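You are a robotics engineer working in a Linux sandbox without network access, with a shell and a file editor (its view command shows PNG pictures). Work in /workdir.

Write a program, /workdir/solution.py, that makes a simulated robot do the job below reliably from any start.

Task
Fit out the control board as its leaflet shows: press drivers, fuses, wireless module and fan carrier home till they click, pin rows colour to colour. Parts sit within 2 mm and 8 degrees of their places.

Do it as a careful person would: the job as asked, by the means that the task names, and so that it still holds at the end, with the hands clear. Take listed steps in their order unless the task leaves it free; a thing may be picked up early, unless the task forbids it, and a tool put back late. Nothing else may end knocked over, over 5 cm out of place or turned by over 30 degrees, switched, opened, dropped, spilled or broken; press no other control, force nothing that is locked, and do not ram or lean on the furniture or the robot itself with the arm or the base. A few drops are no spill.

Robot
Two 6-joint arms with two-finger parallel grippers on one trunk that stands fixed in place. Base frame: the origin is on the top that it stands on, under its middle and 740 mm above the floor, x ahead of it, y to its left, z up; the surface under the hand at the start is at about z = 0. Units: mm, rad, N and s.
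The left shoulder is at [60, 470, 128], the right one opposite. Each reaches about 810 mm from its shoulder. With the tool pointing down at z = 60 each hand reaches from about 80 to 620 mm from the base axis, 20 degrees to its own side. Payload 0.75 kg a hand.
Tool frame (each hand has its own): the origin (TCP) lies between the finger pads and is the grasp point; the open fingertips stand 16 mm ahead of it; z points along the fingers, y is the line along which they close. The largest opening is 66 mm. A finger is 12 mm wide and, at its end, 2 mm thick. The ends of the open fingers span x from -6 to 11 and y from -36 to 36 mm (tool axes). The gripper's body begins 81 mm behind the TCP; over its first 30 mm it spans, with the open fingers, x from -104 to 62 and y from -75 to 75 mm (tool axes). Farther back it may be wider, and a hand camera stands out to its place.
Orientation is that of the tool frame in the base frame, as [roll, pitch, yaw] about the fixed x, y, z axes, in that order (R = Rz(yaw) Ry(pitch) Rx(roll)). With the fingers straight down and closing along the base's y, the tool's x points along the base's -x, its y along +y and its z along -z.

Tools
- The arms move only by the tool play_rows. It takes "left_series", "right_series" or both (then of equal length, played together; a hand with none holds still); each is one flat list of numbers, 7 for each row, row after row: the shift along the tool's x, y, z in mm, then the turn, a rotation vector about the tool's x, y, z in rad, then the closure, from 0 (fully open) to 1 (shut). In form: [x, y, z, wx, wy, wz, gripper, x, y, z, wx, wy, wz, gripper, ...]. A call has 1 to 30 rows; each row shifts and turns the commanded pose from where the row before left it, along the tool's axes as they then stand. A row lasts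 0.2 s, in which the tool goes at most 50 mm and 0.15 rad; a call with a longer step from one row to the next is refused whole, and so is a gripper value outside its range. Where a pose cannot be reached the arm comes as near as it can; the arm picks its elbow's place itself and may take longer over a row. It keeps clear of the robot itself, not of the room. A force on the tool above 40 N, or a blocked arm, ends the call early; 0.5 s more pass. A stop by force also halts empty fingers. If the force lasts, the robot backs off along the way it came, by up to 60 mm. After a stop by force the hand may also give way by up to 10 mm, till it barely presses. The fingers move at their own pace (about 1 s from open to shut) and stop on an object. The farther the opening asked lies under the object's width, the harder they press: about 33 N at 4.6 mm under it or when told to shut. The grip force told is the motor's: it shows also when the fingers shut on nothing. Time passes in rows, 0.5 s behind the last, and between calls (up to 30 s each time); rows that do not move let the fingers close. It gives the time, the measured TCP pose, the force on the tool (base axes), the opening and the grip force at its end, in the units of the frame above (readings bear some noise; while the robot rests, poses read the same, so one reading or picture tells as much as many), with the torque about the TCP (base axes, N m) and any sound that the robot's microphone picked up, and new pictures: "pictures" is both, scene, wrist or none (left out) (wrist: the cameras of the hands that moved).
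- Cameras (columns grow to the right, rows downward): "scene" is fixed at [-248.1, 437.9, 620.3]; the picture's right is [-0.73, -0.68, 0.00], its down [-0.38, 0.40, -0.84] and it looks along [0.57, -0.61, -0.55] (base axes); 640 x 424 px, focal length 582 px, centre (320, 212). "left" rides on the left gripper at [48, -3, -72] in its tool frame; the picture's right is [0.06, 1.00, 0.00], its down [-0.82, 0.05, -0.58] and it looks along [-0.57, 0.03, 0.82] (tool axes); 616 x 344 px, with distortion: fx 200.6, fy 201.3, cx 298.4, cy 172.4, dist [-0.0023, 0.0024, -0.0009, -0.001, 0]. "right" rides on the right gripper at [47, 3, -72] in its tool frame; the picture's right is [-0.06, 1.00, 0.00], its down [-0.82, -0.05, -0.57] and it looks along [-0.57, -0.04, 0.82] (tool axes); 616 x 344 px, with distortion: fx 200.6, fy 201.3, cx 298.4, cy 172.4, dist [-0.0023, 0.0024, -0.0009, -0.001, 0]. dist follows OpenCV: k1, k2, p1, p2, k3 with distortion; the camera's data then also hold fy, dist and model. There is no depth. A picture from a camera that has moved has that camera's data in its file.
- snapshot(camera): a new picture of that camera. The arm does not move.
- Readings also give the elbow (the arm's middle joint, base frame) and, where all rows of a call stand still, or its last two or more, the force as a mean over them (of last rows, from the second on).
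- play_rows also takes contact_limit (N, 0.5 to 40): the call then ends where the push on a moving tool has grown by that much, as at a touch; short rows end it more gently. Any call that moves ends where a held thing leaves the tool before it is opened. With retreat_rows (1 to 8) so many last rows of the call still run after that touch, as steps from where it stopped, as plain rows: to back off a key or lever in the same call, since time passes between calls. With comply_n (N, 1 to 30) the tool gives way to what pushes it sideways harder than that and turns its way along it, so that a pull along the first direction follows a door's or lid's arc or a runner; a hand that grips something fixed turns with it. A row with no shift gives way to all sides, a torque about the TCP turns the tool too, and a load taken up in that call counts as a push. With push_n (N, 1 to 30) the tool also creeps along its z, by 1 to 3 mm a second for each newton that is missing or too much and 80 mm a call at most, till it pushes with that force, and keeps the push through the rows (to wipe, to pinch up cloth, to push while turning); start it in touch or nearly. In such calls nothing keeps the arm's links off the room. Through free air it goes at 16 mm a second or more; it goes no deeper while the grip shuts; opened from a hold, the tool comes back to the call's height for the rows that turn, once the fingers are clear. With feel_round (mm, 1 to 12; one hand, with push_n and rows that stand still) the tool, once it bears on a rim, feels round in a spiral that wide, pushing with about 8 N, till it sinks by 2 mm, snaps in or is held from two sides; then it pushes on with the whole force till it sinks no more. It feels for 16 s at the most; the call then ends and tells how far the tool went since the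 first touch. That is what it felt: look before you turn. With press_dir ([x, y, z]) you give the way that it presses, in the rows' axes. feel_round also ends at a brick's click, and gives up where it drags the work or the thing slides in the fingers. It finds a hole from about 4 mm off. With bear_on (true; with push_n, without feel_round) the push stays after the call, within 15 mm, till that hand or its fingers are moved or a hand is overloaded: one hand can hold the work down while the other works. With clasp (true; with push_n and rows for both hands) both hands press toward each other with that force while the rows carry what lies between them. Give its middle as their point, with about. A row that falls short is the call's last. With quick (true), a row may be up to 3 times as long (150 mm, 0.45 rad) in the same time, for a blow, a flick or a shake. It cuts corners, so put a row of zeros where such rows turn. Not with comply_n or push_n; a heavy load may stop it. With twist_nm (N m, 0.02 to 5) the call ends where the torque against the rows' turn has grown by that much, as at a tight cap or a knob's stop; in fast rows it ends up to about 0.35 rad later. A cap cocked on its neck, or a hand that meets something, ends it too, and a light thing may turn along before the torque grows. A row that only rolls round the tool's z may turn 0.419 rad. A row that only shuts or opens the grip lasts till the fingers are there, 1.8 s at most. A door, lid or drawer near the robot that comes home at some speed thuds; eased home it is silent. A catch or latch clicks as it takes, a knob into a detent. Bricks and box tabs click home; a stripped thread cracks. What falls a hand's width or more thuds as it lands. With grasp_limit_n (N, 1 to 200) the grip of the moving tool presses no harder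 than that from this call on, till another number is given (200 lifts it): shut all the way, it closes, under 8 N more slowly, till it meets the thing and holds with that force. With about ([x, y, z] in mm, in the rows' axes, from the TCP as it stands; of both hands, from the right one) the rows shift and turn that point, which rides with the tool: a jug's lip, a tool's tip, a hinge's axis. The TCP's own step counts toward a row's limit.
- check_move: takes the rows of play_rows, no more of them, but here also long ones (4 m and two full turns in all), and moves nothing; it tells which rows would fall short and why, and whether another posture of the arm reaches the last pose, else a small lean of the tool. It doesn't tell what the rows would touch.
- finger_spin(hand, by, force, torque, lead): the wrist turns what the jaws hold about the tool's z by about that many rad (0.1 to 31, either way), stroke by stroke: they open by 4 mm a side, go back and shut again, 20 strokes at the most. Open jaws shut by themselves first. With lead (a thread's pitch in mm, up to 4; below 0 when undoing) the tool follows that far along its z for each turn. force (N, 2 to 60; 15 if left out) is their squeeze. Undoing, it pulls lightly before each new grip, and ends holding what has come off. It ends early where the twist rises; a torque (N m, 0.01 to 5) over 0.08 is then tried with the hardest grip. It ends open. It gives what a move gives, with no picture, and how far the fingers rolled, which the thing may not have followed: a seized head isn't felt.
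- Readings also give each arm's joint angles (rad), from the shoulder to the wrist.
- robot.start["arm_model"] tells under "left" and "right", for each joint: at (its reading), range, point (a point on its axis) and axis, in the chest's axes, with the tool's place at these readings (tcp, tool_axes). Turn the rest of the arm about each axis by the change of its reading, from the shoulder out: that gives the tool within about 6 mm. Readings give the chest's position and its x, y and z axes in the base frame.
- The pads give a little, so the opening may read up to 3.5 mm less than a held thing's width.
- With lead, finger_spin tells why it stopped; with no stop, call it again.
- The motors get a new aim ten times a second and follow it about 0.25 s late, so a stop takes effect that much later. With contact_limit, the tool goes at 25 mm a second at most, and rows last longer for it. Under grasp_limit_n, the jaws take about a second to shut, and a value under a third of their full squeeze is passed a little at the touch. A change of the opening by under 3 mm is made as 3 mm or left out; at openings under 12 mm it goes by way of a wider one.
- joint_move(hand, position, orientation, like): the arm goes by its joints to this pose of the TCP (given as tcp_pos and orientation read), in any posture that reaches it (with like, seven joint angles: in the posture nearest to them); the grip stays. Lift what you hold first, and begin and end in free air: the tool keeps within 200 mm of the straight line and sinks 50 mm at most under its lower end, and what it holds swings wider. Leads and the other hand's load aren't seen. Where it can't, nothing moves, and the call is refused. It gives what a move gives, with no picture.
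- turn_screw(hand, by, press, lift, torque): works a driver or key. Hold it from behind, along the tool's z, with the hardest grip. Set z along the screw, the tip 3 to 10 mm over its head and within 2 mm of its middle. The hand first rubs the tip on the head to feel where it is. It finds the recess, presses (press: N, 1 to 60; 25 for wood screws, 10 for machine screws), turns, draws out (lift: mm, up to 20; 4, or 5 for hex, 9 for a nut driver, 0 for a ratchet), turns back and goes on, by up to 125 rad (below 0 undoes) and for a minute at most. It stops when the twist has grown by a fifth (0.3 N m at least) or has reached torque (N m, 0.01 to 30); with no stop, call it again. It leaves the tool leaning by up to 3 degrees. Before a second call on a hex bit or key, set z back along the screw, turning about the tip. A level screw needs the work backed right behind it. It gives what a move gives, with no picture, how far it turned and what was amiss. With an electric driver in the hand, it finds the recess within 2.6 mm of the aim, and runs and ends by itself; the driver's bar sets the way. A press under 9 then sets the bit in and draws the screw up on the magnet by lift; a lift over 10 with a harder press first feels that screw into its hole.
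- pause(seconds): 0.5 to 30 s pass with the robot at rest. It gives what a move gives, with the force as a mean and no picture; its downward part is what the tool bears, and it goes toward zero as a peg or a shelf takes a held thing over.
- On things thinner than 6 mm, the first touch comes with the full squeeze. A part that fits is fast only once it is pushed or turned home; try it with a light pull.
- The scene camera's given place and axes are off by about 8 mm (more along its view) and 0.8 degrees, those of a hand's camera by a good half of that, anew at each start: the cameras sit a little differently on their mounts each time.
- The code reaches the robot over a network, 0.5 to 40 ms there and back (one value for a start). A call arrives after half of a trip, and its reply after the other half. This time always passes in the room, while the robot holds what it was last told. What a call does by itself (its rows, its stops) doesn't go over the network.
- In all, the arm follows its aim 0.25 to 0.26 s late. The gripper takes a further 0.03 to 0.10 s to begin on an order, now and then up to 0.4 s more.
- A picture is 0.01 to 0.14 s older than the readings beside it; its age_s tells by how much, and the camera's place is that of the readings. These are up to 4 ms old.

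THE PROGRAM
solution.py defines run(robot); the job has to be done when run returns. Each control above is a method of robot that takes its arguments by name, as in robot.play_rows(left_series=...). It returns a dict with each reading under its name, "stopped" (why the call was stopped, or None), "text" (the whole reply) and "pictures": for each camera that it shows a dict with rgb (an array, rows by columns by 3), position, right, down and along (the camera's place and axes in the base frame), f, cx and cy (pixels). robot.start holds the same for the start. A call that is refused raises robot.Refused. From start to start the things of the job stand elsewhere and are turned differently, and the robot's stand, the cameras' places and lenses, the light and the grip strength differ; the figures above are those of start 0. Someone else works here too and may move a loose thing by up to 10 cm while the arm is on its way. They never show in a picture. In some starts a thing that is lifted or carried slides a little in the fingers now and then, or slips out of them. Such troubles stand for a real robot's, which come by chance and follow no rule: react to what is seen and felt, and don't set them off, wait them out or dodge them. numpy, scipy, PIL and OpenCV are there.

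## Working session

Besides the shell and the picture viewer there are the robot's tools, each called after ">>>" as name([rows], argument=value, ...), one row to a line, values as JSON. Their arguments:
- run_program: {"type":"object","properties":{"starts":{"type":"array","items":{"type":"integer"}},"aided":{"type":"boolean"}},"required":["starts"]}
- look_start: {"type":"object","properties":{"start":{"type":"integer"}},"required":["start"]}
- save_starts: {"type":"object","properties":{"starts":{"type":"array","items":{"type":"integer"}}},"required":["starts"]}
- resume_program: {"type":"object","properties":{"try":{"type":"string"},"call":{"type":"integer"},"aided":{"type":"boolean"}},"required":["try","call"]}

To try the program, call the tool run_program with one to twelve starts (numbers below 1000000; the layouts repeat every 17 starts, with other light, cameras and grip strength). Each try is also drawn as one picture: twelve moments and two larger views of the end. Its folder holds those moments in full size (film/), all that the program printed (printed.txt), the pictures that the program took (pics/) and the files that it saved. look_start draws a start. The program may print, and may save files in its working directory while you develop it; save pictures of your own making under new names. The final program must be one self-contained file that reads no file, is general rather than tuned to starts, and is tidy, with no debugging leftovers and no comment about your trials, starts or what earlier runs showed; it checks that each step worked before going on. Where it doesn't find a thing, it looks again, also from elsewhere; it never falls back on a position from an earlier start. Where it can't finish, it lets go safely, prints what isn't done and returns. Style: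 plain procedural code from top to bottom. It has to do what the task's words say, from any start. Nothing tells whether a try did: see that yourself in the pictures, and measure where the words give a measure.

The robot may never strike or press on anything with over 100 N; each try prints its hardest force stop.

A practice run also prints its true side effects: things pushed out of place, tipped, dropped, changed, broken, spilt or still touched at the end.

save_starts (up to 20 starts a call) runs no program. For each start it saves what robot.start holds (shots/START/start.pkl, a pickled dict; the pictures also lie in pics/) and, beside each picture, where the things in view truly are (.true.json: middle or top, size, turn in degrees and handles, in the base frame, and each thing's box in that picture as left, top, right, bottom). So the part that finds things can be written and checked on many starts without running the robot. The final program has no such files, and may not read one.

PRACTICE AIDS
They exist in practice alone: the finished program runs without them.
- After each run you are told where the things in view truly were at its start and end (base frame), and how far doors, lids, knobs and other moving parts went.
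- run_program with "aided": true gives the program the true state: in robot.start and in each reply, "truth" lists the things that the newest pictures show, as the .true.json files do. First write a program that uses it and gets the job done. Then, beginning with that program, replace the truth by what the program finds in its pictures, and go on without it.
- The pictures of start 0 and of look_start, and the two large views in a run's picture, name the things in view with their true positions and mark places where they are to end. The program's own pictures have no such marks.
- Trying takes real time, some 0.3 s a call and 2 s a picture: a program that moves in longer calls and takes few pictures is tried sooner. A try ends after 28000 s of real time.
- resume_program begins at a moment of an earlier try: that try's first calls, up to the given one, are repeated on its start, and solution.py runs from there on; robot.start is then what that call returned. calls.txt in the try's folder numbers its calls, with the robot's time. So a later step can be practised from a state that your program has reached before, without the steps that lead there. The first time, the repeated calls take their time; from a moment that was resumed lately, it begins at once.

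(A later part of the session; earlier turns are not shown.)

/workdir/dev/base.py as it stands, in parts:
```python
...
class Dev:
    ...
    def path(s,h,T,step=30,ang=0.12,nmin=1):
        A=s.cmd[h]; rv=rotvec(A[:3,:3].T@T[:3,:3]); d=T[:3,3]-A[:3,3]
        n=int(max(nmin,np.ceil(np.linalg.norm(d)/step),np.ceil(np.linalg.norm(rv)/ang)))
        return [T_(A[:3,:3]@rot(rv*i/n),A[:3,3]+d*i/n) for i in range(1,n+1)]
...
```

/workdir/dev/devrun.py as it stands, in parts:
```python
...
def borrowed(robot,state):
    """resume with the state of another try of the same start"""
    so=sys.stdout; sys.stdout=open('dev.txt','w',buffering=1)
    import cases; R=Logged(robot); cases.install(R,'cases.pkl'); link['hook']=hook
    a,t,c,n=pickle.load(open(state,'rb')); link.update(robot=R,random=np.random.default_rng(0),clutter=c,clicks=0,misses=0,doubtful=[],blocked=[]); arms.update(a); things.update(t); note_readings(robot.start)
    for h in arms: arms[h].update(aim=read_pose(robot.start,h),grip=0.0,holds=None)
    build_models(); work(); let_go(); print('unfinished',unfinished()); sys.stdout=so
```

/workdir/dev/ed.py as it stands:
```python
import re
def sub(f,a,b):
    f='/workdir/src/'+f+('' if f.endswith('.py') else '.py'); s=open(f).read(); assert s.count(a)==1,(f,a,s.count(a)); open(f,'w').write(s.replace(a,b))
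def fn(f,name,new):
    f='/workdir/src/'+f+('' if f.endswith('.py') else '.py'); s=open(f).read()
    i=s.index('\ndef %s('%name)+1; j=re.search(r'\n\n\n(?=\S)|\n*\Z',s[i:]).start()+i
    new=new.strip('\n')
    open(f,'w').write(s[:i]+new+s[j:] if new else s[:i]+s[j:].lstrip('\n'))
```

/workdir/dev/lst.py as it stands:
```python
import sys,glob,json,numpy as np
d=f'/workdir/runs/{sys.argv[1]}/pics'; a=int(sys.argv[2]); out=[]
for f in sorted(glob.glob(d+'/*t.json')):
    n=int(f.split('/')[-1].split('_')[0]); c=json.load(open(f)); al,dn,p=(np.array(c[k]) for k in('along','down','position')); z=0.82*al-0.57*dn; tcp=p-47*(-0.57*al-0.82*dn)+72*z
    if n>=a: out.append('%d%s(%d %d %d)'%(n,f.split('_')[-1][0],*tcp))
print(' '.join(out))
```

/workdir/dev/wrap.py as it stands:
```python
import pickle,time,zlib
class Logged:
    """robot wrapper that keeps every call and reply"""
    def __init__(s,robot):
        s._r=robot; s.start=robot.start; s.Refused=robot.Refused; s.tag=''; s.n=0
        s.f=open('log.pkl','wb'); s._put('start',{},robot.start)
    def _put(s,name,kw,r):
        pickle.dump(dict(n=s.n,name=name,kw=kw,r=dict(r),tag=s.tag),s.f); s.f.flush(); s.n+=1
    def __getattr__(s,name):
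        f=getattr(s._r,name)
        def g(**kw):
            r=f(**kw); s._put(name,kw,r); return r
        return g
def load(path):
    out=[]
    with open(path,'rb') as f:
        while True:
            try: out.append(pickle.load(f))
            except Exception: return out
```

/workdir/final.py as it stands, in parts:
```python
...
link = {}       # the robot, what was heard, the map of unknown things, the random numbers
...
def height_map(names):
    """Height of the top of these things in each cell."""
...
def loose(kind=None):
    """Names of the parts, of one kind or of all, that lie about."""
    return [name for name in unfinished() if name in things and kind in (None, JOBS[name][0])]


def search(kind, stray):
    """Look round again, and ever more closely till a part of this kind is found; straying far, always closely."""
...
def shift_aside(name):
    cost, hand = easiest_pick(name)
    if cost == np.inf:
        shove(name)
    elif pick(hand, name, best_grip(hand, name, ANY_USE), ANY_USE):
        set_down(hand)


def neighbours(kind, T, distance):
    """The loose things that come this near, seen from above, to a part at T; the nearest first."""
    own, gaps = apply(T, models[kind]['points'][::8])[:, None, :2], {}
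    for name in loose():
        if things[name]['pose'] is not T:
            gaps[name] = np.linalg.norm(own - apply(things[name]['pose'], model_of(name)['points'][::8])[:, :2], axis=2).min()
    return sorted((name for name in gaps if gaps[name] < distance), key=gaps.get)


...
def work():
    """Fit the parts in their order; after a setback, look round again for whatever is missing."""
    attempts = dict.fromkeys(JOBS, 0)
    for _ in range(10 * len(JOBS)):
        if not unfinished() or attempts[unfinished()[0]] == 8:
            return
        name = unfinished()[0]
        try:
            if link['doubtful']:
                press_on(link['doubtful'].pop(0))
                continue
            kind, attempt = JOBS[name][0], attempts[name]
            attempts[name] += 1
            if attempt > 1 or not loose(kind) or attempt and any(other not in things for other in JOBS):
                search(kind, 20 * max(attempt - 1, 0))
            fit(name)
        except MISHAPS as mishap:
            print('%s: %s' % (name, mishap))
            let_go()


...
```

```bash
cd /workdir; python - <<'P'
import cv2,numpy as np
L=[('046_start3437',71),('046_start3437',123),('046_start3437',162),('046_start3437',246),('045_start3429',135),('045_start3431',200),('045_start3431',210),('046_start3434',149)]
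ims=[]
for r,n in L:
    im=cv2.imread(f'runs/{r}/pics/{n:03d}_right.png')
    x0,y0=(250,95) 
    im=cv2.resize(im[y0:y0+95,x0:x0+105],None,fx=3,fy=3,interpolation=cv2.INTER_CUBIC)
    im=(255*(im/255.)**0.7).astype(np.uint8)
    cv2.putText(im,f'{r[-4:]} #{n}',(2,14),0,0.5,(0,255,255),1); ims.append(im)
cv2.imwrite('v/x.png',np.vstack([np.hstack(ims[:4]),np.hstack(ims[4:])]))
L=[75,76,77,83,84,85]
ims=[cv2.imread(f'runs/046_start3437/pics/{n:03d}_left.png')[40:280,130:480] for n in L]
cv2.imwrite('v/y.png',np.vstack([np.hstack(ims[:3]),np.hstack(ims[3:])]))
P
sed -n 50,75p runs/046_start3437/calls.txt
```

```text
50 173.9 s play_rows
51 180.7 s play_rows
52 181.9 s play_rows
53 183.5 s play_rows
54 189.0 s play_rows
55 192.0 s play_rows
56 195.4 s play_rows
57 197.5 s play_rows
58 198.5 s play_rows
59 199.8 s play_rows
60 203.5 s play_rows
61 206.7 s play_rows
62 210.1 s play_rows
63 212.0 s play_rows
64 212.9 s play_rows
65 215.4 s play_rows
66 218.6 s play_rows
67 219.5 s play_rows
68 221.4 s play_rows
69 222.2 s play_rows
70 222.9 s play_rows
71 223.7 s play_rows
72 224.4 s play_rows
73 225.4 s play_rows
74 227.1 s play_rows
75 233.8 s play_rows
```

View /workdir/v/x.png

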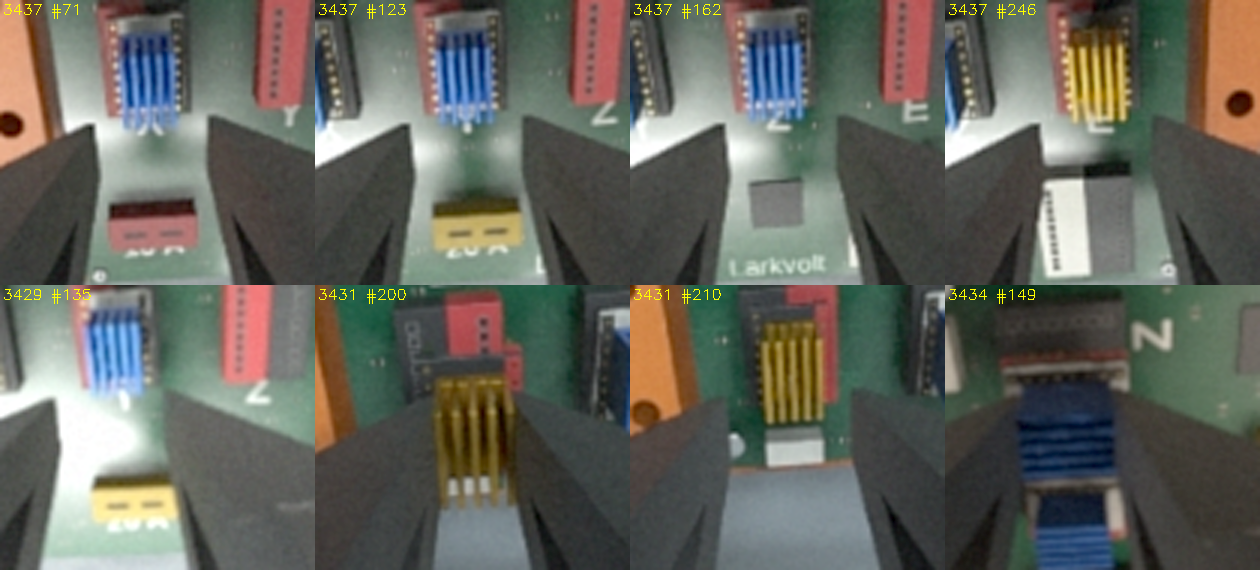

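View /workdir/v/y.png

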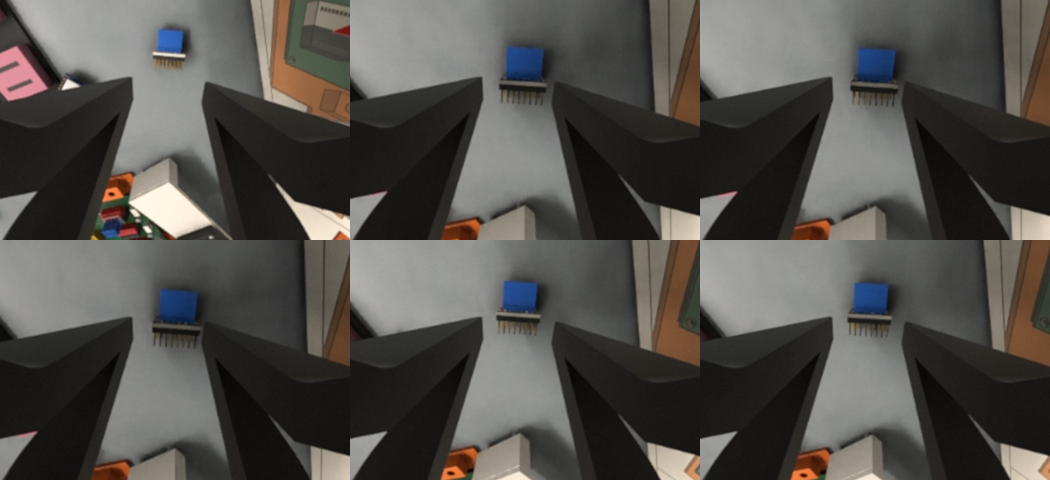

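>>> run_program(starts=[3438,3439,3440,3441,3442,3443])

```text
start 3438: the program ran to its end; ended at 742 s after 342 calls; force stops 0; side effects: none; picture: runs/047_start3438/film.png
truly, at the start (base frame, mm): blue motor driver middle [224.0, 124.0, 7.0], turned -169.0 degrees; blue motor driver middle [211.0, -82.0, 7.0], turned -87.0 degrees; blue motor driver middle [301.0, -241.0, 10.0], turned -63.0 degrees; gold motor driver middle [420.0, -204.0, 7.0], turned 97.0 degrees; red fuse middle [391.0, -65.0, 4.0], turned 91.0 degrees; yellow fuse middle [383.0, -8.0, 3.0], turned -173.0 degrees; wireless module middle [430.0, 216.0, 7.0], turned -149.0 degrees; fan carrier middle [158.0, -245.0, 24.0], turned 114.0 degrees; spare gear middle [331.0, 284.0, 25.0], turned -90.0 degrees; board leaflet middle [601.0, -43.0, 133.0], turned -93.0 degrees; cover nut middle [331.0, 429.0, 97.0], turned -90.0 degrees; extruder cover middle [331.0, 474.0, 85.0], turned -90.0 degrees; stripped gear middle [331.0, 463.0, 68.0], turned -84.0 degrees
truly, at the end (base frame, mm): red fuse middle [304.0, -74.0, 23.0], turned 90.0 degrees; yellow fuse middle [304.0, -110.0, 23.0], turned -90.0 degrees; wireless module middle [306.0, -172.0, 21.0], turned -90.0 degrees; fan carrier middle [349.0, -126.0, 33.0], turned -90.0 degrees; spare gear middle [331.0, 284.0, 25.0], turned -90.0 degrees
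all parts are home

start 3439: the program ran to its end; ended at 749 s after 349 calls; force stops 0; side effects: none; picture: runs/047_start3439/film.png
truly, at the start (base frame, mm): blue motor driver middle [350.0, -179.0, 7.0], turned -157.0 degrees; blue motor driver middle [173.0, 37.0, 7.0], turned -46.0 degrees; blue motor driver middle [234.0, -213.0, 11.0], turned 134.0 degrees; gold motor driver middle [350.0, -24.0, 7.0], turned 121.0 degrees; red fuse middle [397.0, -123.0, 3.0], turned -89.0 degrees; yellow fuse middle [154.0, -166.0, 3.0], turned 91.0 degrees; wireless module middle [392.0, 210.0, 7.0], turned -77.0 degrees; fan carrier middle [290.0, -353.0, 24.0], turned 30.0 degrees; board leaflet middle [546.0, -166.0, 133.0], turned -84.0 degrees; spare gear middle [281.0, 284.0, 25.0], turned -90.0 degrees
truly, at the end (base frame, mm): blue motor driver middle [299.0, -110.0, 26.0], turned -90.0 degrees; blue motor driver middle [299.0, -76.0, 26.0], turned -90.0 degrees; red fuse middle [254.0, -74.0, 23.0], turned 90.0 degrees; yellow fuse middle [254.0, -110.0, 23.0], turned 90.0 degrees; wireless module middle [255.0, -173.0, 21.0], turned -90.0 degrees; fan carrier middle [299.0, -126.0, 32.0], turned 90.0 degrees; spare gear middle [281.0, 284.0, 25.0], turned -90.0 degrees; board leaflet middle [546.0, -166.0, 133.0], turned -84.0 degrees; extruder leaflet middle [585.0, 474.0, 133.0], turned -90.0 degrees
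all parts are home

start 3440: the program ran to its end; ended at 640 s after 282 calls; force stops 0; side effects: none; picture: runs/047_start3440/film.png
truly, at the start (base frame, mm): blue motor driver middle [251.0, 3.0, 7.0], turned -107.0 degrees; blue motor driver middle [195.0, -98.0, 7.0], turned 139.0 degrees; blue motor driver middle [449.0, 103.0, 7.0], turned -29.0 degrees; gold motor driver middle [425.0, -14.0, 7.0], turned -63.0 degrees; red fuse middle [277.0, 92.0, 4.0], turned -104.0 degrees; yellow fuse middle [471.0, 56.0, 3.0], turned 70.0 degrees; wireless module middle [432.0, -144.0, 7.0], turned -171.0 degrees; fan carrier middle [270.0, -272.0, 24.0], turned -27.0 degrees; spare gear middle [331.0, 284.0, 25.0], turned -90.0 degrees; board leaflet middle [620.0, -166.0, 133.0], turned -92.0 degrees; stripped gear middle [331.0, 463.0, 68.0], turned -84.0 degrees; extruder cover middle [331.0, 474.0, 85.0], turned -90.0 degrees
truly, at the end (base frame, mm): red fuse middle [304.0, -74.0, 23.0], turned 90.0 degrees; yellow fuse middle [304.0, -110.0, 23.0], turned 90.0 degrees; wireless module middle [305.0, -173.0, 21.0], turned -90.0 degrees; fan carrier middle [349.0, -126.0, 32.0], turned 90.0 degrees; spare gear middle [331.0, 284.0, 25.0], turned -90.0 degrees
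all parts are home

start 3441: the program ran to its end; ended at 1572 s after 349 calls; force stops 0; side effects: none; picture: runs/047_start3441/film.png
truly, at the start (base frame, mm): blue motor driver middle [556.0, 102.0, 7.0], turned -119.0 degrees; blue motor driver middle [338.0, 7.0, 7.0], turned 152.0 degrees; blue motor driver middle [242.0, -64.0, 7.0], turned 18.0 degrees; gold motor driver middle [456.0, 108.0, 7.0], turned -19.0 degrees; red fuse middle [226.0, -15.0, 3.0], turned 170.0 degrees; yellow fuse middle [209.0, 185.0, 3.0], turned -82.0 degrees; wireless module middle [461.0, -135.0, 7.0], turned -12.0 degrees; fan carrier middle [171.0, -46.0, 24.0], turned 86.0 degrees; spare gear middle [331.0, 284.0, 25.0], turned -90.0 degrees; board leaflet middle [614.0, -158.0, 133.0], turned -87.0 degrees; stripped gear middle [331.0, 463.0, 68.0], turned -84.0 degrees; extruder cover middle [331.0, 474.0, 85.0], turned -90.0 degrees
truly, at the end (base frame, mm): blue motor driver middle [349.0, -109.0, 25.0], turned -90.0 degrees; blue motor driver middle [349.0, -75.0, 25.0], turned -90.0 degrees; blue motor driver middle [165.0, -12.0, 7.0], turned 19.0 degrees; gold motor driver middle [456.0, 108.0, 7.0], turned -19.0 degrees; red fuse middle [226.0, -15.0, 3.0], turned 170.0 degrees; yellow fuse middle [209.0, 185.0, 3.0], turned -82.0 degrees; wireless module middle [461.0, -135.0, 7.0], turned -12.0 degrees; fan carrier middle [171.0, -46.0, 24.0], turned 86.0 degrees; cover nut middle [331.0, 429.0, 97.0], turned -90.0 degrees; extruder cover middle [331.0, 474.0, 85.0], turned -90.0 degrees; spare gear middle [331.0, 284.0, 25.0], turned -90.0 degrees; stripped gear middle [331.0, 463.0, 68.0], turned -84.0 degrees; cover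 nut middle [331.0, 519.0, 97.0], turned -90.0 degrees
driver X: the driver X is not where it was
driver Z: it is not to be seen
driver Z: it is not to be seen
driver Z: it is not to be seen
driver Z: it is not to be seen
driver Z: it is not to be seen
driver Z: it is not to be seen
driver Z: it is not to be seen
driver Z: it is not to be seen
not done: driver Z, driver E, 10 A fuse, 20 A fuse, wireless module, fan carrier

start 3442: the program ran to its end; ended at 701 s after 296 calls; force stops 0; side effects: none; picture: runs/047_start3442/film.png
truly, at the start (base frame, mm): blue motor driver middle [312.0, 40.0, 11.0], turned -56.0 degrees; blue motor driver middle [175.0, 244.0, 7.0], turned 86.0 degrees; blue motor driver middle [310.0, -17.0, 8.0], turned -179.0 degrees; gold motor driver middle [425.0, 66.0, 7.0], turned -135.0 degrees; red fuse middle [164.0, -58.0, 3.0], turned -139.0 degrees; yellow fuse middle [396.0, -92.0, 5.0], turned 2.0 degrees; wireless module middle [202.0, -102.0, 7.0], turned -11.0 degrees; fan carrier middle [388.0, -323.0, 24.0], turned -167.0 degrees; spare gear middle [331.0, 284.0, 25.0], turned -90.0 degrees; board leaflet middle [635.0, -106.0, 133.0], turned -90.0 degrees; cover nut middle [331.0, 429.0, 97.0], turned -90.0 degrees; stripped gear middle [331.0, 463.0, 68.0], turned -84.0 degrees; extruder cover middle [331.0, 474.0, 85.0], turned -90.0 degrees
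truly, at the end (base frame, mm): blue motor driver middle [349.0, -75.0, 26.0], turned -90.0 degrees; blue motor driver middle [350.0, -109.0, 25.0], turned -90.0 degrees; red fuse middle [304.0, -74.0, 23.0], turned 90.0 degrees; yellow fuse middle [304.0, -110.0, 23.0], turned -90.0 degrees; wireless module middle [306.0, -172.0, 21.0], turned -90.0 degrees; fan carrier middle [349.0, -126.0, 32.0], turned -90.0 degrees; cover nut middle [331.0, 429.0, 97.0], turned -90.0 degrees; extruder cover middle [331.0, 474.0, 85.0], turned -90.0 degrees; spare gear middle [331.0, 284.0, 25.0], turned -90.0 degrees; stripped gear middle [331.0, 463.0, 68.0], turned -84.0 degrees
fan carrier: it slipped from the right hand
all parts are home

start 3443: the program ran to its end; ended at 657 s after 282 calls; force stops 0; side effects: none; picture: runs/047_start3443/film.png
truly, at the start (base frame, mm): blue motor driver middle [421.0, 214.0, 7.0], turned 64.0 degrees; blue motor driver middle [191.0, -95.0, 7.0], turned 8.0 degrees; blue motor driver middle [162.0, 20.0, 7.0], turned 158.0 degrees; gold motor driver middle [293.0, 17.0, 10.0], turned -127.0 degrees; red fuse middle [116.0, 74.0, 3.0], turned 73.0 degrees; yellow fuse middle [217.0, 25.0, 3.0], turned -131.0 degrees; wireless module middle [474.0, 88.0, 7.0], turned 94.0 degrees; fan carrier middle [221.0, -325.0, 24.0], turned -36.0 degrees; board leaflet middle [544.0, -203.0, 133.0], turned -97.0 degrees; spare gear middle [331.0, 284.0, 25.0], turned -90.0 degrees; cover nut middle [331.0, 428.0, 97.0], turned -90.0 degrees; extruder cover middle [331.0, 474.0, 85.0], turned -90.0 degrees; stripped gear middle [331.0, 463.0, 68.0], turned -84.0 degrees; cover nut middle [331.0, 518.0, 97.0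], turned -90.0 degrees
truly, at the end (base frame, mm): red fuse middle [304.0, -74.0, 23.0], turned 90.0 degrees; yellow fuse middle [304.0, -110.0, 23.0], turned 90.0 degrees; wireless module middle [305.0, -173.0, 21.0], turned -90.0 degrees; fan carrier middle [349.0, -126.0, 32.0], turned 90.0 degrees; cover nut middle [331.0, 428.0, 97.0], turned -90.0 degrees; extruder cover middle [331.0, 474.0, 85.0], turned -90.0 degrees; spare gear middle [331.0, 284.0, 25.0], turned -90.0 degrees; stripped gear middle [331.0, 463.0, 68.0], turned -84.0 degrees; board leaflet middle [544.0, -203.0, 133.0], turned -97.0 degrees
all parts are home
```

```bash
cd /workdir/dev; python lst.py 047_start3441 0 | cut -c1-3500; cat /workdir/src/e_find.py
```

```text
0l(344 84 212) 0r(287 -206 292) 3l(218 100 164) 4l(283 445 171) 5l(304 199 163) 7l(284 288 169) 8l(401 158 162) 9l(351 -22 162) 13r(196 -44 159) 14r(315 -332 168) 15r(311 -238 163) 17r(297 -239 163) 20r(404 -157 163) 21r(285 -125 84) 23r(332 -151 91) 24r(326 -128 94) 26r(333 -121 92) 29l(284 122 79) 30l(332 148 91) 32l(330 116 96) 33l(332 115 98) 35l(247 -61 57) 37l(239 -57 74) 38l(238 -57 80) 41l(217 105 171) 42l(274 440 167) 43l(296 207 167) 45l(278 299 164) 46l(405 168 156) 47l(356 -11 160) 50r(198 -35 159) 51r(321 -329 158) 52r(308 -235 158) 53r(298 -239 159) 56r(399 -153 159) 59l(330 32 49) 60l(313 -5 74) 61l(327 9 36) 62l(327 8 38) 63l(326 7 37) 75l(251 22 47) 76l(251 29 50) 77l(251 27 55) 80l(248 58 84) 81l(241 50 51) 90l(248 43 72) 91r(256 -33 94) 92r(248 -6 77) 101l(254 74 90) 102r(241 10 67) 106r(341 -70 79) 107r(342 -70 59) 115r(339 -74 69) 117l(556 155 79) 118l(553 150 75) 119l(510 125 59) 121l(513 128 64) 122l(535 121 38) 135l(256 54 56) 136l(250 45 61) 137l(247 16 89) 138l(243 24 50) 144l(245 45 142) 145r(252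 -31 165) 146r(246 -3 147) 153l(251 75 159) 154r(243 11 138) 157r(344 -104 77) 158r(344 -105 59) 165r(342 -105 70) 167l(221 109 166) 168l(273 435 168) 169l(296 208 163) 171l(278 297 161) 172l(402 172 154) 173l(361 -14 157) 175r(192 -35 154) 176r(322 -327 156) 177r(313 -236 159) 178r(298 -239 160) 181r(400 -152 160) 182r(285 -127 82) 184r(331 -152 88) 185r(327 -128 93) 186r(334 -119 92) 188l(286 129 80) 189l(331 147 92) 190l(330 116 94) 192l(333 114 99) 193l(199 196 68) 196r(328 -17 60) 197r(283 -185 65) 200l(216 105 171) 201l(275 438 169) 202l(297 207 163) 203l(279 298 163) 204l(404 168 156) 205l(358 -9 155) 207r(194 -36 155) 208r(320 -325 155) 209r(312 -234 159) 210r(298 -239 161) 213r(401 -155 159) 214r(287 -126 81) 215r(332 -150 90) 217r(326 -127 94) 218r(334 -120 92) 220l(283 124 79) 221l(332 147 92) 222l(328 114 96) 223l(334 117 99) 224l(205 205 69) 227r(331 -13 59) 228r(278 -147 64) 231l(219 115 159) 232l(291 451 166) 233l(292 208 152) 234l(261 288 150) 235l(406 177 136) 236l(341 4 154) 238r(192 -31 149) 239r(307 -347 143) 240r(298 -229 146) 241r(315 -237 145) 243r(382 -169 146) 245r(286 -124 84) 246r(331 -152 89) 247r(326 -127 94) 248r(334 -120 92) 251l(286 121 79) 252l(332 149 91) 253l(329 116 96) 254l(333 115 100) 255l(208 192 69) 258r(331 -6 60) 260r(278 -149 63) 262l(249 76 136) 263l(271 413 132) 264l(263 243 134) 266l(279 281 130) 267l(432 147 155) 268l(386 23 120) 270r(199 -64 126) 271r(358 -322 143) 272r(339 -193 150) 273r(326 -199 138) 275r(377 -171 121) 276r(285 -124 84) 278r(332 -151 89) 279r(328 -128 93) 280r(335 -119 93) 282l(279 121 78) 283l(333 146 93) 284l(330 115 94) 285l(334 116 99) 288r(330 -14 60) 290l(231 159 164) 291l(235 428 153) 292l(268 169 124) 293l(247 336 105) 294l(395 127 147) 295l(328 -12 155) 297r(168 -10 107) 298r(297 -334 129) 300r(367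 -265 124) 301r(271 -191 124) 303r(356 -205 107) 304r(285 -125 81) 305r(332 -151 88) 306r(328 -127 92) 307r(334 -120 92) 309l(283 123 80) 310l(331 147 93) 312l(328 115 94) 313l(334 115 99) 314l(209 189 68) 317l(172 41 107) 318l(303 363 149) 319l(284 214 128) 320l(303 261 88) 321l(400 171 158) 322l(306 44 101) 324r(253 15 97) 325r(367 -311 141) 326r(380 -303 135) 327r(362 -237 118) 329r(469 -110 100) 330r(285 -126 79) 332r(333 -150 89) 333r(327 -129 94) 334r(333 -119 93) 336l(282 123 81) 337l(334 146 91) 338l(330 116 93) 339l(334 117 98) 340l(203 204 69) 342r(280 -183 64) 343r(328 -15 61) 346l(244 117 85) 347l(277 435 170) 348l(290 244 118) 349l(340 2
# ---------------------------------------------------------------- the table as a map

CELL, MAP_LOW, MAP_SHAPE = 2.0, np.array([-120.0, -680.0]), (420, 680)
UNSEEN = 105.0      # height taken for what no picture shows to be lower


def height_map(names):
    """Height of the top of these things in each cell."""
    heights = np.zeros(MAP_SHAPE, np.float32)
    hulls = [corners for name in names for corners in apply(things[name]['pose'], corners_of(model_of(name)['boxes']))]
    for corners in sorted(hulls, key=lambda each: each[:, 2].max()):
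        outline = cv2.convexHull(((corners[:, 1::-1] - MAP_LOW[::-1]) * 8 / CELL).astype(np.int32))
        cv2.fillConvexPoly(heights, outline, float(corners[:, 2].max()), shift=3)
    return heights


def on_map(grid, points):
    cells = np.clip(np.round((points[..., :2] - MAP_LOW) / CELL).astype(int), 0, np.array(MAP_SHAPE) - 1)
    return grid[cells[..., 0], cells[..., 1]]


def from_above(view, image, z):
    """An image of this view laid on the map at height z."""
    plane = np.array([[0, CELL, MAP_LOW[0]], [CELL, 0, MAP_LOW[1]], [0, 0, z], [0, 0, 1]])
    H = view['K'] @ inv(camera_of(view))[:3] @ plane
    depth = H[2, 0] * np.arange(MAP_SHAPE[1]) + H[2, 1] * np.arange(MAP_SHAPE[0])[:, None] + H[2, 2]
    laid = cv2.warpPerspective(image.astype(np.float32), H, MAP_SHAPE[::-1], flags=cv2.INTER_LINEAR | cv2.WARP_INVERSE_MAP)
    return laid * (depth > 20)


def disc(radius):
    return cv2.getStructuringElement(cv2.MORPH_ELLIPSE, (2 * int(radius / CELL) + 1,) * 2)


def hover(model, poses, ground):
    """How far the model is above the ground at each pose."""
    points = np.vstack([model['points'][::5], model['hull']]) @ poses[:, :3, :3].transpose(0, 2, 1)
    points += poses[:, None, :3, 3]
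    return (points[..., 2] - on_map(ground, points)).min(1)


def ground_map():
    """Heights on which a loose part may rest, a little inside the edges of board and tray."""
    return cv2.erode(height_map(['board', 'tray']), disc(2))


def map_clutter(views):
    """Heights of all that is neither table nor a known thing: no picture shows the table behind it."""
    levels = [60, 45, 30, 20, 12, 6]
    free = np.zeros((len(levels),) + MAP_SHAPE, bool)
    for view in views:
        known = clear_of(view, things) == 0
        plain = blur(np.maximum(likeness(view, whole(view))[TABLE], known), 1.0) * unhidden(view)
        free |= np.array([from_above(view, plain, z) > 0.6 for z in levels])
    heights = np.full(MAP_SHAPE, UNSEEN, np.float32)
    for z, seen in zip(levels, free):
        heights[seen] = z if z > levels[-1] else 0
    link['clutter'] = cv2.morphologyEx(heights, cv2.MORPH_OPEN, disc(4))


# ---------------------------------------------------------------- finding the things

PARTS = ('blue', 'gold', 'red', 'yellow', 'module')


def merit(clues, model, T):
    """Sum of the clues for this pose, and their mean less what is left unexplained around it."""
    total, count = rate(clues, model, T[None], share=True)
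    rims = [np.zeros(1)]
    for clue in clues:
        outside = np.ones(clue['free'].shape, np.uint8)
        fill_hull(outside, clue['K'], apply(clue['to_camera'] @ T, model['hull']))
        away = cv2.distanceTransform(outside, cv2.DIST_L2, 3)
        rims.append(clue['maps'][TABLE][(away > 2) & (away < 7) & (clue['free'] > 0)])
    return total[0], total[0] / (count[0] + 30) + 0.5 * min(np.concatenate(rims).mean() + 0.25, 0)


def marked(clues, model, T):
    """The mean of the clues where the model's telling colour ought to show; negative where it is hardly in view."""
    total, count = rate(clues, model['mark'], T[None], share=True)
    return (total[0] - 8) / (count[0] + 20)


def middle_of(name):
    return apply(things[name]['pose'], model_of(name)['middle'])


def rough_clues(views, known=()):
    return [clue_from(view, whole(view), known) for view in map(halved, views)]


def find_large(clues, kind, xs, ys, yaws):
    """The best pose of a large thing that stands on the table."""
    model, poses = models[kind], spread_out(models[kind], [np.eye(3)], xs, ys, yaws)
    poses = distinct(poses, rate(clues, model, poses, 3, 16), 3, 40, 45)
    poses = np.array([climb(clues, model, T, [10, 10, 0.1, 0.1, 0.1, 8], [3, 3, 1.5, 1.5, 1.5]) for T in poses])
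    return poses[rate(clues, model, poses, 1.5).argmax()]


def find_surroundings(views):
    """The leaflets and the extruder, which the hands have to stay clear of."""
    for name in ('leaflet', 'second leaflet'):
        clues = rough_clues(views, things)
        T = find_large(clues, 'leaflet', np.arange(480, 800, 15), np.arange(-400, 600, 30), (-10, 0, 10))
        if merit(clues, models['leaflet'], T)[1] > 0.3:
            things[name] = dict(kind='leaflet', pose=T)
    T = find_large(clues, 'nuts', np.arange(180, 440, 8), np.arange(280, 560, 8), (0,))
    print('   nuts', T[:3, 3].round(), np.round(merit(clues, models['nuts'], T), 2))  # DEBUG
    if merit(clues, models['nuts'], T)[1] > 0.1:
        things['extruder'] = dict(kind='extruder', pose=shift(*T[:2, 3], 0))


def nearest_views(views, point, count):
    """The pictures that show this place largest, clear of the fingers."""
    def size(view):
        p = apply(inv(camera_of(view)), point)
        uv = (pixels(view['K'], p) + 12 * np.array([[1, 1], [1, -1], [-1, 1], [-1, -1]])).astype(np.float32)
        return cv2.remap(unhidden(view), uv[None], None, cv2.INTER_NEAREST).mean() * (p[2] > 30) / (p @ p)

    sizes = np.array([size(view) for view in views])
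    return [views[i] for i in np.argsort(sizes)[-count:] if sizes[i] > 0]


def oddness(views, z):
    """For each cell at height z, the share of the pictures in which table and known things fail to explain it."""
    odd, weights = np.zeros(MAP_SHAPE, np.float32), np.zeros(MAP_SHAPE, np.float32)
    for view in views:
        weight = unhidden(view) * (250 / np.linalg.norm(rays(view, whole(view), 1), axis=2) / camera_of(view)[2, 3]) ** 2
        strange = 1 - usualness(likeness(view, whole(view)), backdrop(view, whole(view), things))
        odd += from_above(view, strange * weight, z)
        weights += from_above(view, weight, z)
    return (odd + 0.03) / (weights + 0.06)


def find_carrier(views):
    """Look for bars of the carrier's size that stand out, and try on them each way in which it may lie."""
    map_clutter(views)
    on_table = cv2.dilate(cv2.erode(link['clutter'], disc(35)), disc(65)) < UNSEEN
    model, odd, best = models['carrier'], blur(np.maximum(oddness(views, 31), oddness(views, 15)) * on_table, 2.5), 0
    bars = spread_out(model, [np.eye(3)], np.arange(60, 560, 10), np.arange(-560, 400, 10), np.arange(0, 180, 10))
    lines = [on_map(odd, np.c_[np.full(9, x), spaced(9, 20), np.zeros(9), np.ones(9)] @ bars.transpose(0, 2, 1)).mean(1)
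             for x in (-45, 0, 45)]
    bars = bars[np.argsort(np.maximum(lines[0], lines[2]) - lines[1])[:800]] @ shift(0, 0, -model['pins'])
    poses = np.vstack([bars @ T for T in spread_out(model, model['rests'], [0], [0], [0])])
    poses[:, 2, 3] -= 0.7 * np.clip(hover(model, poses, height_map(things)), -40, 0)
    clues = rough_clues(views, things)
    for start in distinct(poses, rate(clues, model, poses, 3, 8), 5, 50, 60):
        near = nearest_views(views, apply(start, model['middle']), 4)
        T, quality = follow_carrier(near, start, others('fan carrier'), 2) if near else (start, 0)
        score = quality * rate(clues, model, T[None], 3)[0]
        print('   carrier', apply(T, model['middle']).round(), round(np.degrees(np.arccos(T[2, 2]))), round(score), round(quality, 2))  # DEBUG
        if quality > 0.1 and score > best:
            things['fan carrier'], best = dict(kind='carrier', pose=T), score


def follow_carrier(views, T, known, doubt=1):
    """The carrier's pose near T, and how well both the whole and its fan agree with the pictures.

    It lies level unless there is something under it."""
    model, ground = models['carrier'], height_map(known)
    clues = clues_around(views, apply(T, model['middle']), 120, known)
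    free = on_map(ground, apply(T, 1.1 * model['points'])).max() > 1
    spread = doubt * np.array([5, 5, 5 * free, 4 * free, 4 * free, 3])
    T = climb(clues, model, T if free else laid_down(model, T, ground), spread, [3] * 2 * doubt + [1.5, 1.5, 1.5, 0])
    T = refine(views, model, T, (8, 8, 8, 20, 20, 20) if free else (8, 8, 2, 1, 1, 20))
    return T, min(merit(clues, model, T)[1], 2 * marked(clues, model, T))


def odds_of(model, poses):
    """A factor up to 1 for each pose, the lower the less it is like a way in which the part rests."""
    off = np.degrees(np.arccos(np.clip(poses[:, 2, :3] @ np.array(model['rests'])[:, 2].T, -1, 1)))
    return np.array(model['odds'])[off.argmin(1)] - 0.008 * np.minimum(off.min(1), 15)


def first_guesses(clues, kind, point, ground, reach):
    """The best few resting poses near point, with the best for each way to rest, and the highest score."""
    model = models[kind]
    steps = spaced(2 * int(reach / 4) + 1, 4.0)
    poses = spread_out(model, model['rests'], point[0] + steps, point[1] + steps, np.arange(0, 360, 20))
    poses[:, 2, 3] -= np.minimum(hover(model, poses, ground), 0)
    scores = rate(clues, model, poses, 1.5, 4) * odds_of(model, poses)
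    best = distinct(poses, scores, 6, 10, 35)
    for rest in np.split(np.arange(len(poses)), len(model['rests'])):
        T = poses[rest[scores[rest].argmax()]]
        best += [] if any((T == U).all() for U in best) else [T]
    return best, scores.max()


def laid_down(model, T, ground):
    """The nearest pose in which the part rests on a level ground."""
    up = max((R[2] for R in model['rests']), key=lambda each: each @ T[2, :3])
    R = T[:3, :3] @ Rotation.align_vectors([T[2, :3]], [up])[0].as_matrix()
    T = pose(R, apply(T, model['middle']) - R @ model['middle'])
    return shift(0, 0, -hover(model, T[None], ground)[0]) @ T


def locate(views, clues, kind, guesses, ground, before=None):
    """The pose of a loose part, with its merit: from among these guesses or, rather, near where it was before."""
    def resting(poses):
        return -np.minimum((hover(model, poses, ground) / 0.8) ** 2, 25)

    def likely(poses):
        return resting(poses) / 2 + 100 * odds_of(model, poses)

    model, known, found = models[kind], [] if before is None else [before], []
    poses = np.array([climb(clues, model, T, [2, 2, 1.5, 8, 8, 10], [1.5] * 3 + [0] * 3, trust=likely) for T in guesses])
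    scores = rate(clues, model, poses) * odds_of(model, poses)
    good = scores >= min(0.6 * scores.max(), scores.max())
    for T in distinct(poses[good], scores[good], 7, 4, 20) + known:
        T = climb(clues, model, T, [1, 1, 1, 5, 5, 5], [0] * 5, trust=resting)
        level = climb(clues, model, laid_down(model, T, ground), [1.5, 1.5, 0, 0, 0, 4], [1.5, 0, 0, 0])
        found.append((refine(views, model, level, (8, 8, 0.7, 0.3, 0.3, 20)), 1.0))
        uneven = np.ptp(on_map(ground, apply(T, model['middle'] + 1.2 * (model['hull'] - model['middle'])))) > 1
        found.append((refine(views, model, T, ground=ground), 1.0 if uneven else 0.8))
    poses, odds = map(np.array, zip(*found))
    merits = np.array([merit(clues, model, T) for T in poses])
    odds *= odds_of(model, poses) + resting(poses) / 200
    odds += [0.04 * any(apart(T, U)[1] < 20 for U in known) for T in poses]
    best = (merits[:, 0] * odds ** np.sign(merits[:, 0]) - 0.35 * sum(mismatch(view, model, poses) for view in views)).argmax()
    link['found'] = (poses, merits, odds)  # DEBUG
    return poses[best], merits[best] + [0, min(marked(clues, model, poses[best]) + 0.1, 0)]


def odd_spots(views, count):
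    """Places where something of a part's size stands out from the table and the known things."""
    low, high = (blur(odd ** 3, 2.5) - 1.4 * blur(odd ** 3, 9) for odd in (oddness(views, 9), oddness(views, 22)))
    hidden = (link['clutter'] == UNSEEN) | (height_map(things) > 60)
    bulky = cv2.morphologyEx(link['clutter'], cv2.MORPH_OPEN, disc(20)) > 0
    odd = np.maximum(low, 0.9 * high) * (blur(hidden.astype(np.float32), 14) < 0.25) * ~bulky
    cells = np.argwhere((odd == cv2.dilate(odd, disc(12))) & (odd > 0.03))
    cells = cells[np.argsort(-odd[tuple(cells.T)])[:count]]
    return np.c_[cells * CELL + MAP_LOW, np.where(low > 0.9 * high, 9.0, 20.0)[tuple(cells.T)]]


def find_parts(views, wanted, least):
    """Give each of these names a part of its kind that matches the pictures at least this well."""
    known, ground, found = list(things), ground_map(), []
    map_clutter(views)
    for point in odd_spots(views, len(wanted) + 6):
        near = nearest_views(views, point, 3)
        clues = clues_around(near, point, 34, known)
        starts = {kind: first_guesses(clues, kind, point, ground, 5) for kind in PARTS}
        for kind in sorted(PARTS, key=lambda each: -starts[each][1])[:2]:
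            if starts[kind][1] > 0:
                found.append((kind, *locate(near, clues, kind, starts[kind][0], ground)))
    taken = []
    for kind, T, (total, quality) in sorted(found, key=lambda each: -each[2][0] * abs(each[2][1])):
        middle = apply(T, models[kind]['middle'])
        names = [name for name in wanted if name not in things and JOBS[name][0] == kind]
        if quality > least and all(np.linalg.norm(middle - other) > 12 for other in taken):
            taken.append(middle)
            things.update({name: dict(kind=kind, pose=T) for name in names[:1]})
    map_clutter(views)
```

View /workdir/runs/047_start3441/film.png

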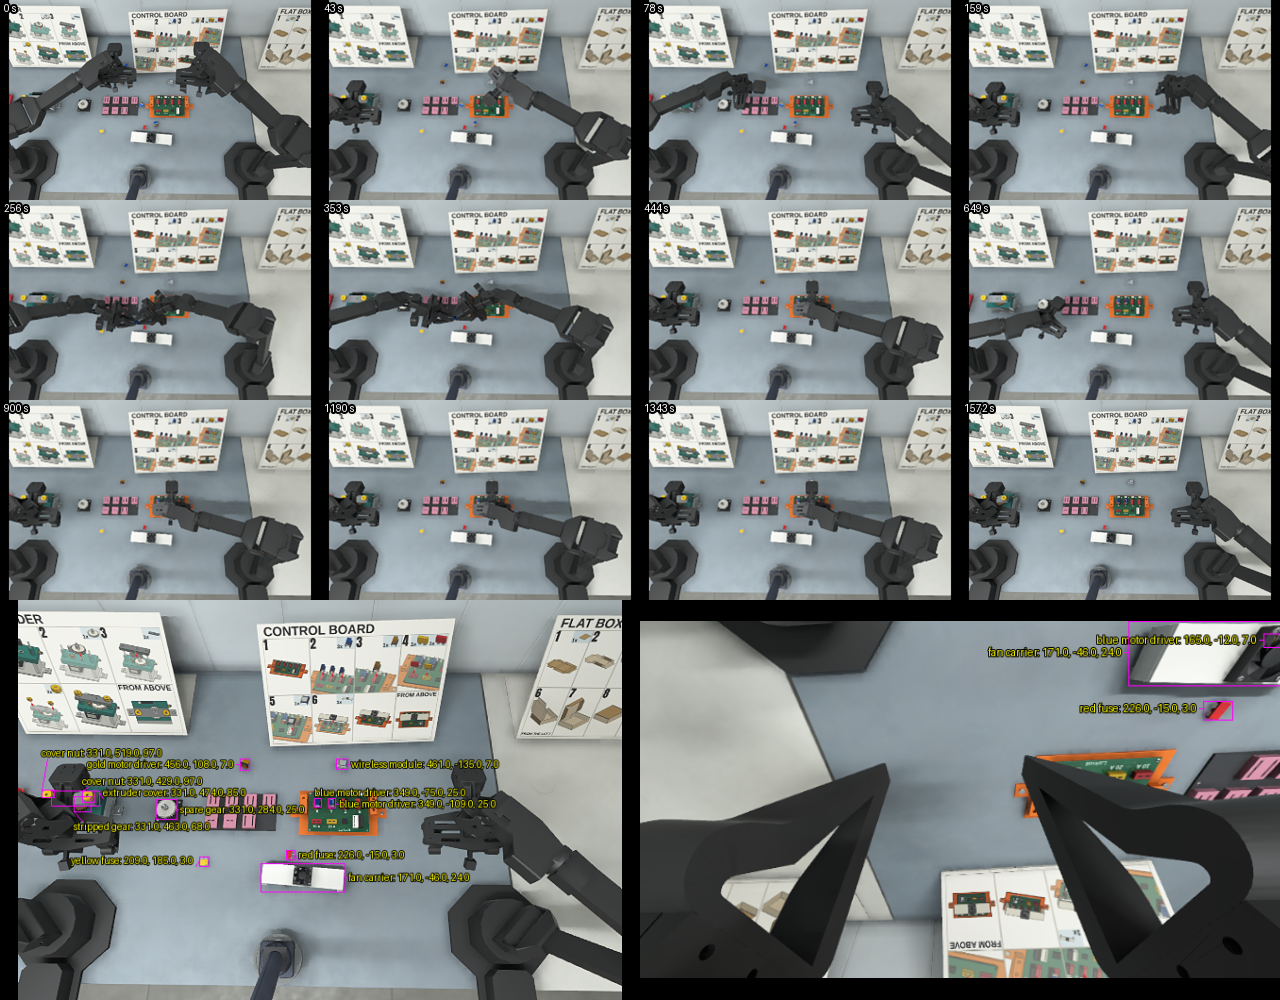

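```bash
cd /workdir; cp final.py final_045.py; cd dev; python - <<'P'
from ed import *
sub('h_work.py',"""def neighbours(kind, T, distance):
""","""def uncover():
    \"\"\"Take the carrier, under whose bridge a part may be hidden, to another place.\"\"\"
    link['clutter'] = np.maximum(link['clutter'], np.minimum(height_map(['fan carrier']), 20))
    shift_aside('fan carrier')


def neighbours(kind, T, distance):
""")
sub('h_work.py',"""                search(kind, 20 * max(attempt - 1, 0))
""","""                search(kind, 20 * max(attempt - 1, 0))
            if attempt in (1, 4) and not loose(kind) and loose('carrier'):
                uncover()
""")
P
cd /workdir; sh mk.sh; cp dev_solution.py solution.py
```

```text
(no output)
```

>>> run_program(starts=[3441], aided=true)

```text
start 3441: the program ran to its end; ended at 752 s after 331 calls; force stops 0; side effects: none; picture: runs/048_start3441/film.png
truly, at the start (base frame, mm): blue motor driver middle [556.0, 102.0, 7.0], turned -119.0 degrees; blue motor driver middle [338.0, 7.0, 7.0], turned 152.0 degrees; blue motor driver middle [242.0, -64.0, 7.0], turned 18.0 degrees; gold motor driver middle [456.0, 108.0, 7.0], turned -19.0 degrees; red fuse middle [226.0, -15.0, 3.0], turned 170.0 degrees; yellow fuse middle [209.0, 185.0, 3.0], turned -82.0 degrees; wireless module middle [461.0, -135.0, 7.0], turned -12.0 degrees; fan carrier middle [171.0, -46.0, 24.0], turned 86.0 degrees; spare gear middle [331.0, 284.0, 25.0], turned -90.0 degrees; board leaflet middle [614.0, -158.0, 133.0], turned -87.0 degrees; stripped gear middle [331.0, 463.0, 68.0], turned -84.0 degrees; extruder cover middle [331.0, 474.0, 85.0], turned -90.0 degrees
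truly, at the end (base frame, mm): blue motor driver middle [349.0, -75.0, 25.0], turned -90.0 degrees; red fuse middle [304.0, -74.0, 23.0], turned 90.0 degrees; yellow fuse middle [304.0, -110.0, 23.0], turned 90.0 degrees; wireless module middle [305.0, -172.0, 21.0], turned -90.0 degrees; fan carrier middle [349.0, -126.0, 32.0], turned 90.0 degrees; cover nut middle [331.0, 429.0, 97.0], turned -90.0 degrees; extruder cover middle [331.0, 474.0, 85.0], turned -90.0 degrees; spare gear middle [331.0, 284.0, 25.0], turned -90.0 degrees; stripped gear middle [331.0, 463.0, 68.0], turned -84.0 degrees; cover nut middle [331.0, 519.0, 97.0], turned -90.0 degrees
```

```bash
cd /workdir; grep -v "^   carrier\|^   load\|^   board\|^   sure\|^   offered\|^   now\|^   push\|STOPPED right stopped in row 5\|^   at\|^   gap" runs/048_start3441/dev.txt | cut -c1-150 | sed -n 15,75p
```

```text
   grip left pass 0 2.0 5 [ 0. -0. -1.] [234. -66.  20.]
   relocate driver X [-0.9  0.   0.7  0.   0.3  0.1] 0.7
   grip left pass 0 2.0 5 [-0.  0. -1.] [234. -65.  20.]
   relocate driver X [0.1 0.  0.1 0.  0.2 0. ] 0.7
   grip left pass 0 2.0 5 [ 0. -0. -1.] [235. -65.  20.]
   relocate driver X [-0.2  0.  -0.1 -0.  -0.1 -0. ] 0.7
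   over [ 0.15  0.11  6.76  0.04  0.07 -0.07]
   HEARD ['heard: snap']
== driver Y 0 call 60 cpu 50
   grip left pass 0 11.0 2.5 [ 0.  0. -1.] [345.   2.  20.]
   relocate driver Y [-0.3 -0.1  0.7  0.1 -0.3 -0. ] 0.56
   grip left pass 0 11.0 2.5 [-0. -0. -1.] [345.   2.  20.]
   relocate driver Y [ 0.4 -0.1 -0.1  0.   0.1  0. ] 0.6
   over [ 0.07 -0.77  6.67 -0.03 -0.21 -0.06]
   HEARD ['heard: snap']
== driver Z 0 call 97 cpu 55
   grip left move 2 9.8 5 [ 0.61 -0.17 -0.77] [551. 100.  23.]
   relocate driver Z [ 0.1 -0.6  1.6 -0.2  0.5  0. ] 0.57
   grip left move 2 9.8 5 [ 0.61 -0.18 -0.77] [550.  99.  23.]
   relocate driver Z [ 0.1 -0.  -0.2  0.  -0.3 -0. ] 0.6
   set down left [238.  25.   9.] [-0.44 -0.43 -0.78]
   relocate driver Z [ 0.1  0.2 -0.8 -0.   0.8  0.2] 0.63
   grip left pass 0 3.5 5 [-0.1   0.18 -0.98] [240.  21.  20.]
   relocate driver Z [-0.5  0.1  0.3 -0.1 -0.9 -0.2] 0.53
   grip left pass 0 3.5 5 [-0.1   0.18 -0.98] [240.  21.  20.]
   relocate driver Z [-0.2  0.1 -0.   0.   0.1  0. ] 0.56
   over [ 0.47 -0.06  6.43 -0.02  0.07 -0.08]
   HEARD ['heard: snap']
== driver E 0 call 148 cpu 64
   grip left pass 0 3.5 5 [ 0.2  -0.07 -0.98] [449. 110.  20.]
   relocate driver E [ 0.6 -0.2 -0.3 -0.1  0.   0. ] 0.63
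   grip left pass 0 3.5 5 [ 0.2  -0.07 -0.98] [449. 109.  20.]
   relocate driver E [-0.2 -0.  -0.2  0.  -0.  -0. ] 0.66
   over [-0.39  0.65  6.81 -0.04 -0.04 -0.09]
   HEARD ['heard: snap']
== 10 A fuse 0 call 183 cpu 69
   grip left move 2 3.0 5 [ 0.  0. -1.] [229. -15.  17.]
   relocate 10 A fuse [-0.3  0.2  1.2 -0.4 -0.1  0.3] 0.72
   grip left move 2 3.0 5 [-0. -0. -1.] [230. -14.  16.]
   relocate 10 A fuse [ 0.1  0.   0.4 -0.4  0.   0. ] 0.71
   grip left move 2 3.0 5 [ 0.  0. -1.] [230. -14.  16.]
   relocate 10 A fuse [ 0.1  0.4 -0.1  0.4 -0.  -0.1] 0.7
   set down left [250.  -3.   2.] [-0.  0. -1.]
   relocate 10 A fuse [ 0.  -0.5  0.7  0.1  0.   0. ] 0.71
   grip left pass 1 1.0 5 [-0. -0. -1.] [249.   0.  16.]
   relocate 10 A fuse [-0.3  0.   0.2  0.7  0.3 -0.2] 0.75
   grip left pass 1 1.0 5 [ 0.  0. -1.] [249.   0.  16.]
   relocate 10 A fuse [ 0.1  0.3  0.  -0.2  0.  -0. ] 0.74
   grip left pass 1 1.0 5 [ 0.  0. -1.] [250.   0.  16.]
   relocate 10 A fuse [ 0.1 -0.1 -0.2 -0.3  0.  -0. ] 0.75
   over [ 0.14  1.58  6.57  0.37 -0.11 -0.02]
   HEARD ['heard: snap']
== 20 A fuse 0 call 237 cpu 81
   grip left pass 1 1.0 5 [-0.  0. -1.] [212. 187.  17.]
   relocate 20 A fuse [  3.4 -51.9 -25.1  12.8  88.9  12.9] -1.29
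20 A fuse: the 20 A fuse is not where it was
== 20 A fuse 1 call 241 cpu 81
   grip left pass 1 1.0 5 [ 0. -0. -1.] [160. 185.  16.]
   relocate 20 A fuse [-0.2 -0.5 -1.1 -1.9  0.  -0. ] 0.63
   grip left pass 1 1.1 5 [-0.  0. -1.] [161. 185.  16.]
   relocate 20 A fuse [-0.2 -0.2 -0.4  0.4 -0.  -0. ] 0.66
```

```bash
cd /workdir; awk '$2>430 && $2<500' runs/047_start3441/calls.txt | tr '\n' ';'; cat > solution.py <<'P'
import sys; sys.path[:0]=['/workdir','/workdir/dev']
import devrun
def run(robot): devrun.borrowed(robot,'/workdir/runs/048_start3441/state_97.pkl')
P
```

```text
151 443.7 s play_rows;152 446.9 s play_rows;153 452.3 s play_rows;154 456.6 s play_rows;155 459.0 s play_rows;156 461.4 s play_rows;157 464.6 s play_rows;158 467.7 s play_rows;159 472.1 s play_rows;160 499.2 s play_rows;
```

>>> resume_program(try="047_start3441", call=159, aided=true)

```text
start 3441: the program ran to its end; ended at 1417 s after 326 calls; force stops 0; side effects: none; picture: runs/049_start3441/film.png
truly, at the start (base frame, mm): blue motor driver middle [556.0, 102.0, 7.0], turned -119.0 degrees; blue motor driver middle [338.0, 7.0, 7.0], turned 152.0 degrees; blue motor driver middle [242.0, -64.0, 7.0], turned 18.0 degrees; gold motor driver middle [456.0, 108.0, 7.0], turned -19.0 degrees; red fuse middle [226.0, -15.0, 3.0], turned 170.0 degrees; yellow fuse middle [209.0, 185.0, 3.0], turned -82.0 degrees; wireless module middle [461.0, -135.0, 7.0], turned -12.0 degrees; fan carrier middle [171.0, -46.0, 24.0], turned 86.0 degrees; spare gear middle [331.0, 284.0, 25.0], turned -90.0 degrees; board leaflet middle [614.0, -158.0, 133.0], turned -87.0 degrees; stripped gear middle [331.0, 463.0, 68.0], turned -84.0 degrees; extruder cover middle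 [331.0, 474.0, 85.0], turned -90.0 degrees
truly, at the end (base frame, mm): blue motor driver middle [349.0, -75.0, 25.0], turned -90.0 degrees; red fuse middle [304.0, -74.0, 23.0], turned 90.0 degrees; yellow fuse middle [304.0, -110.0, 23.0], turned 90.0 degrees; wireless module middle [306.0, -172.0, 21.0], turned -90.0 degrees; fan carrier middle [349.0, -126.0, 32.0], turned 90.0 degrees; cover nut middle [331.0, 429.0, 97.0], turned -90.0 degrees; extruder cover middle [331.0, 474.0, 85.0], turned -90.0 degrees; spare gear middle [331.0, 284.0, 25.0], turned -90.0 degrees; stripped gear middle [331.0, 463.0, 68.0], turned -84.0 degrees; cover nut middle [331.0, 519.0, 97.0], turned -90.0 degrees
```

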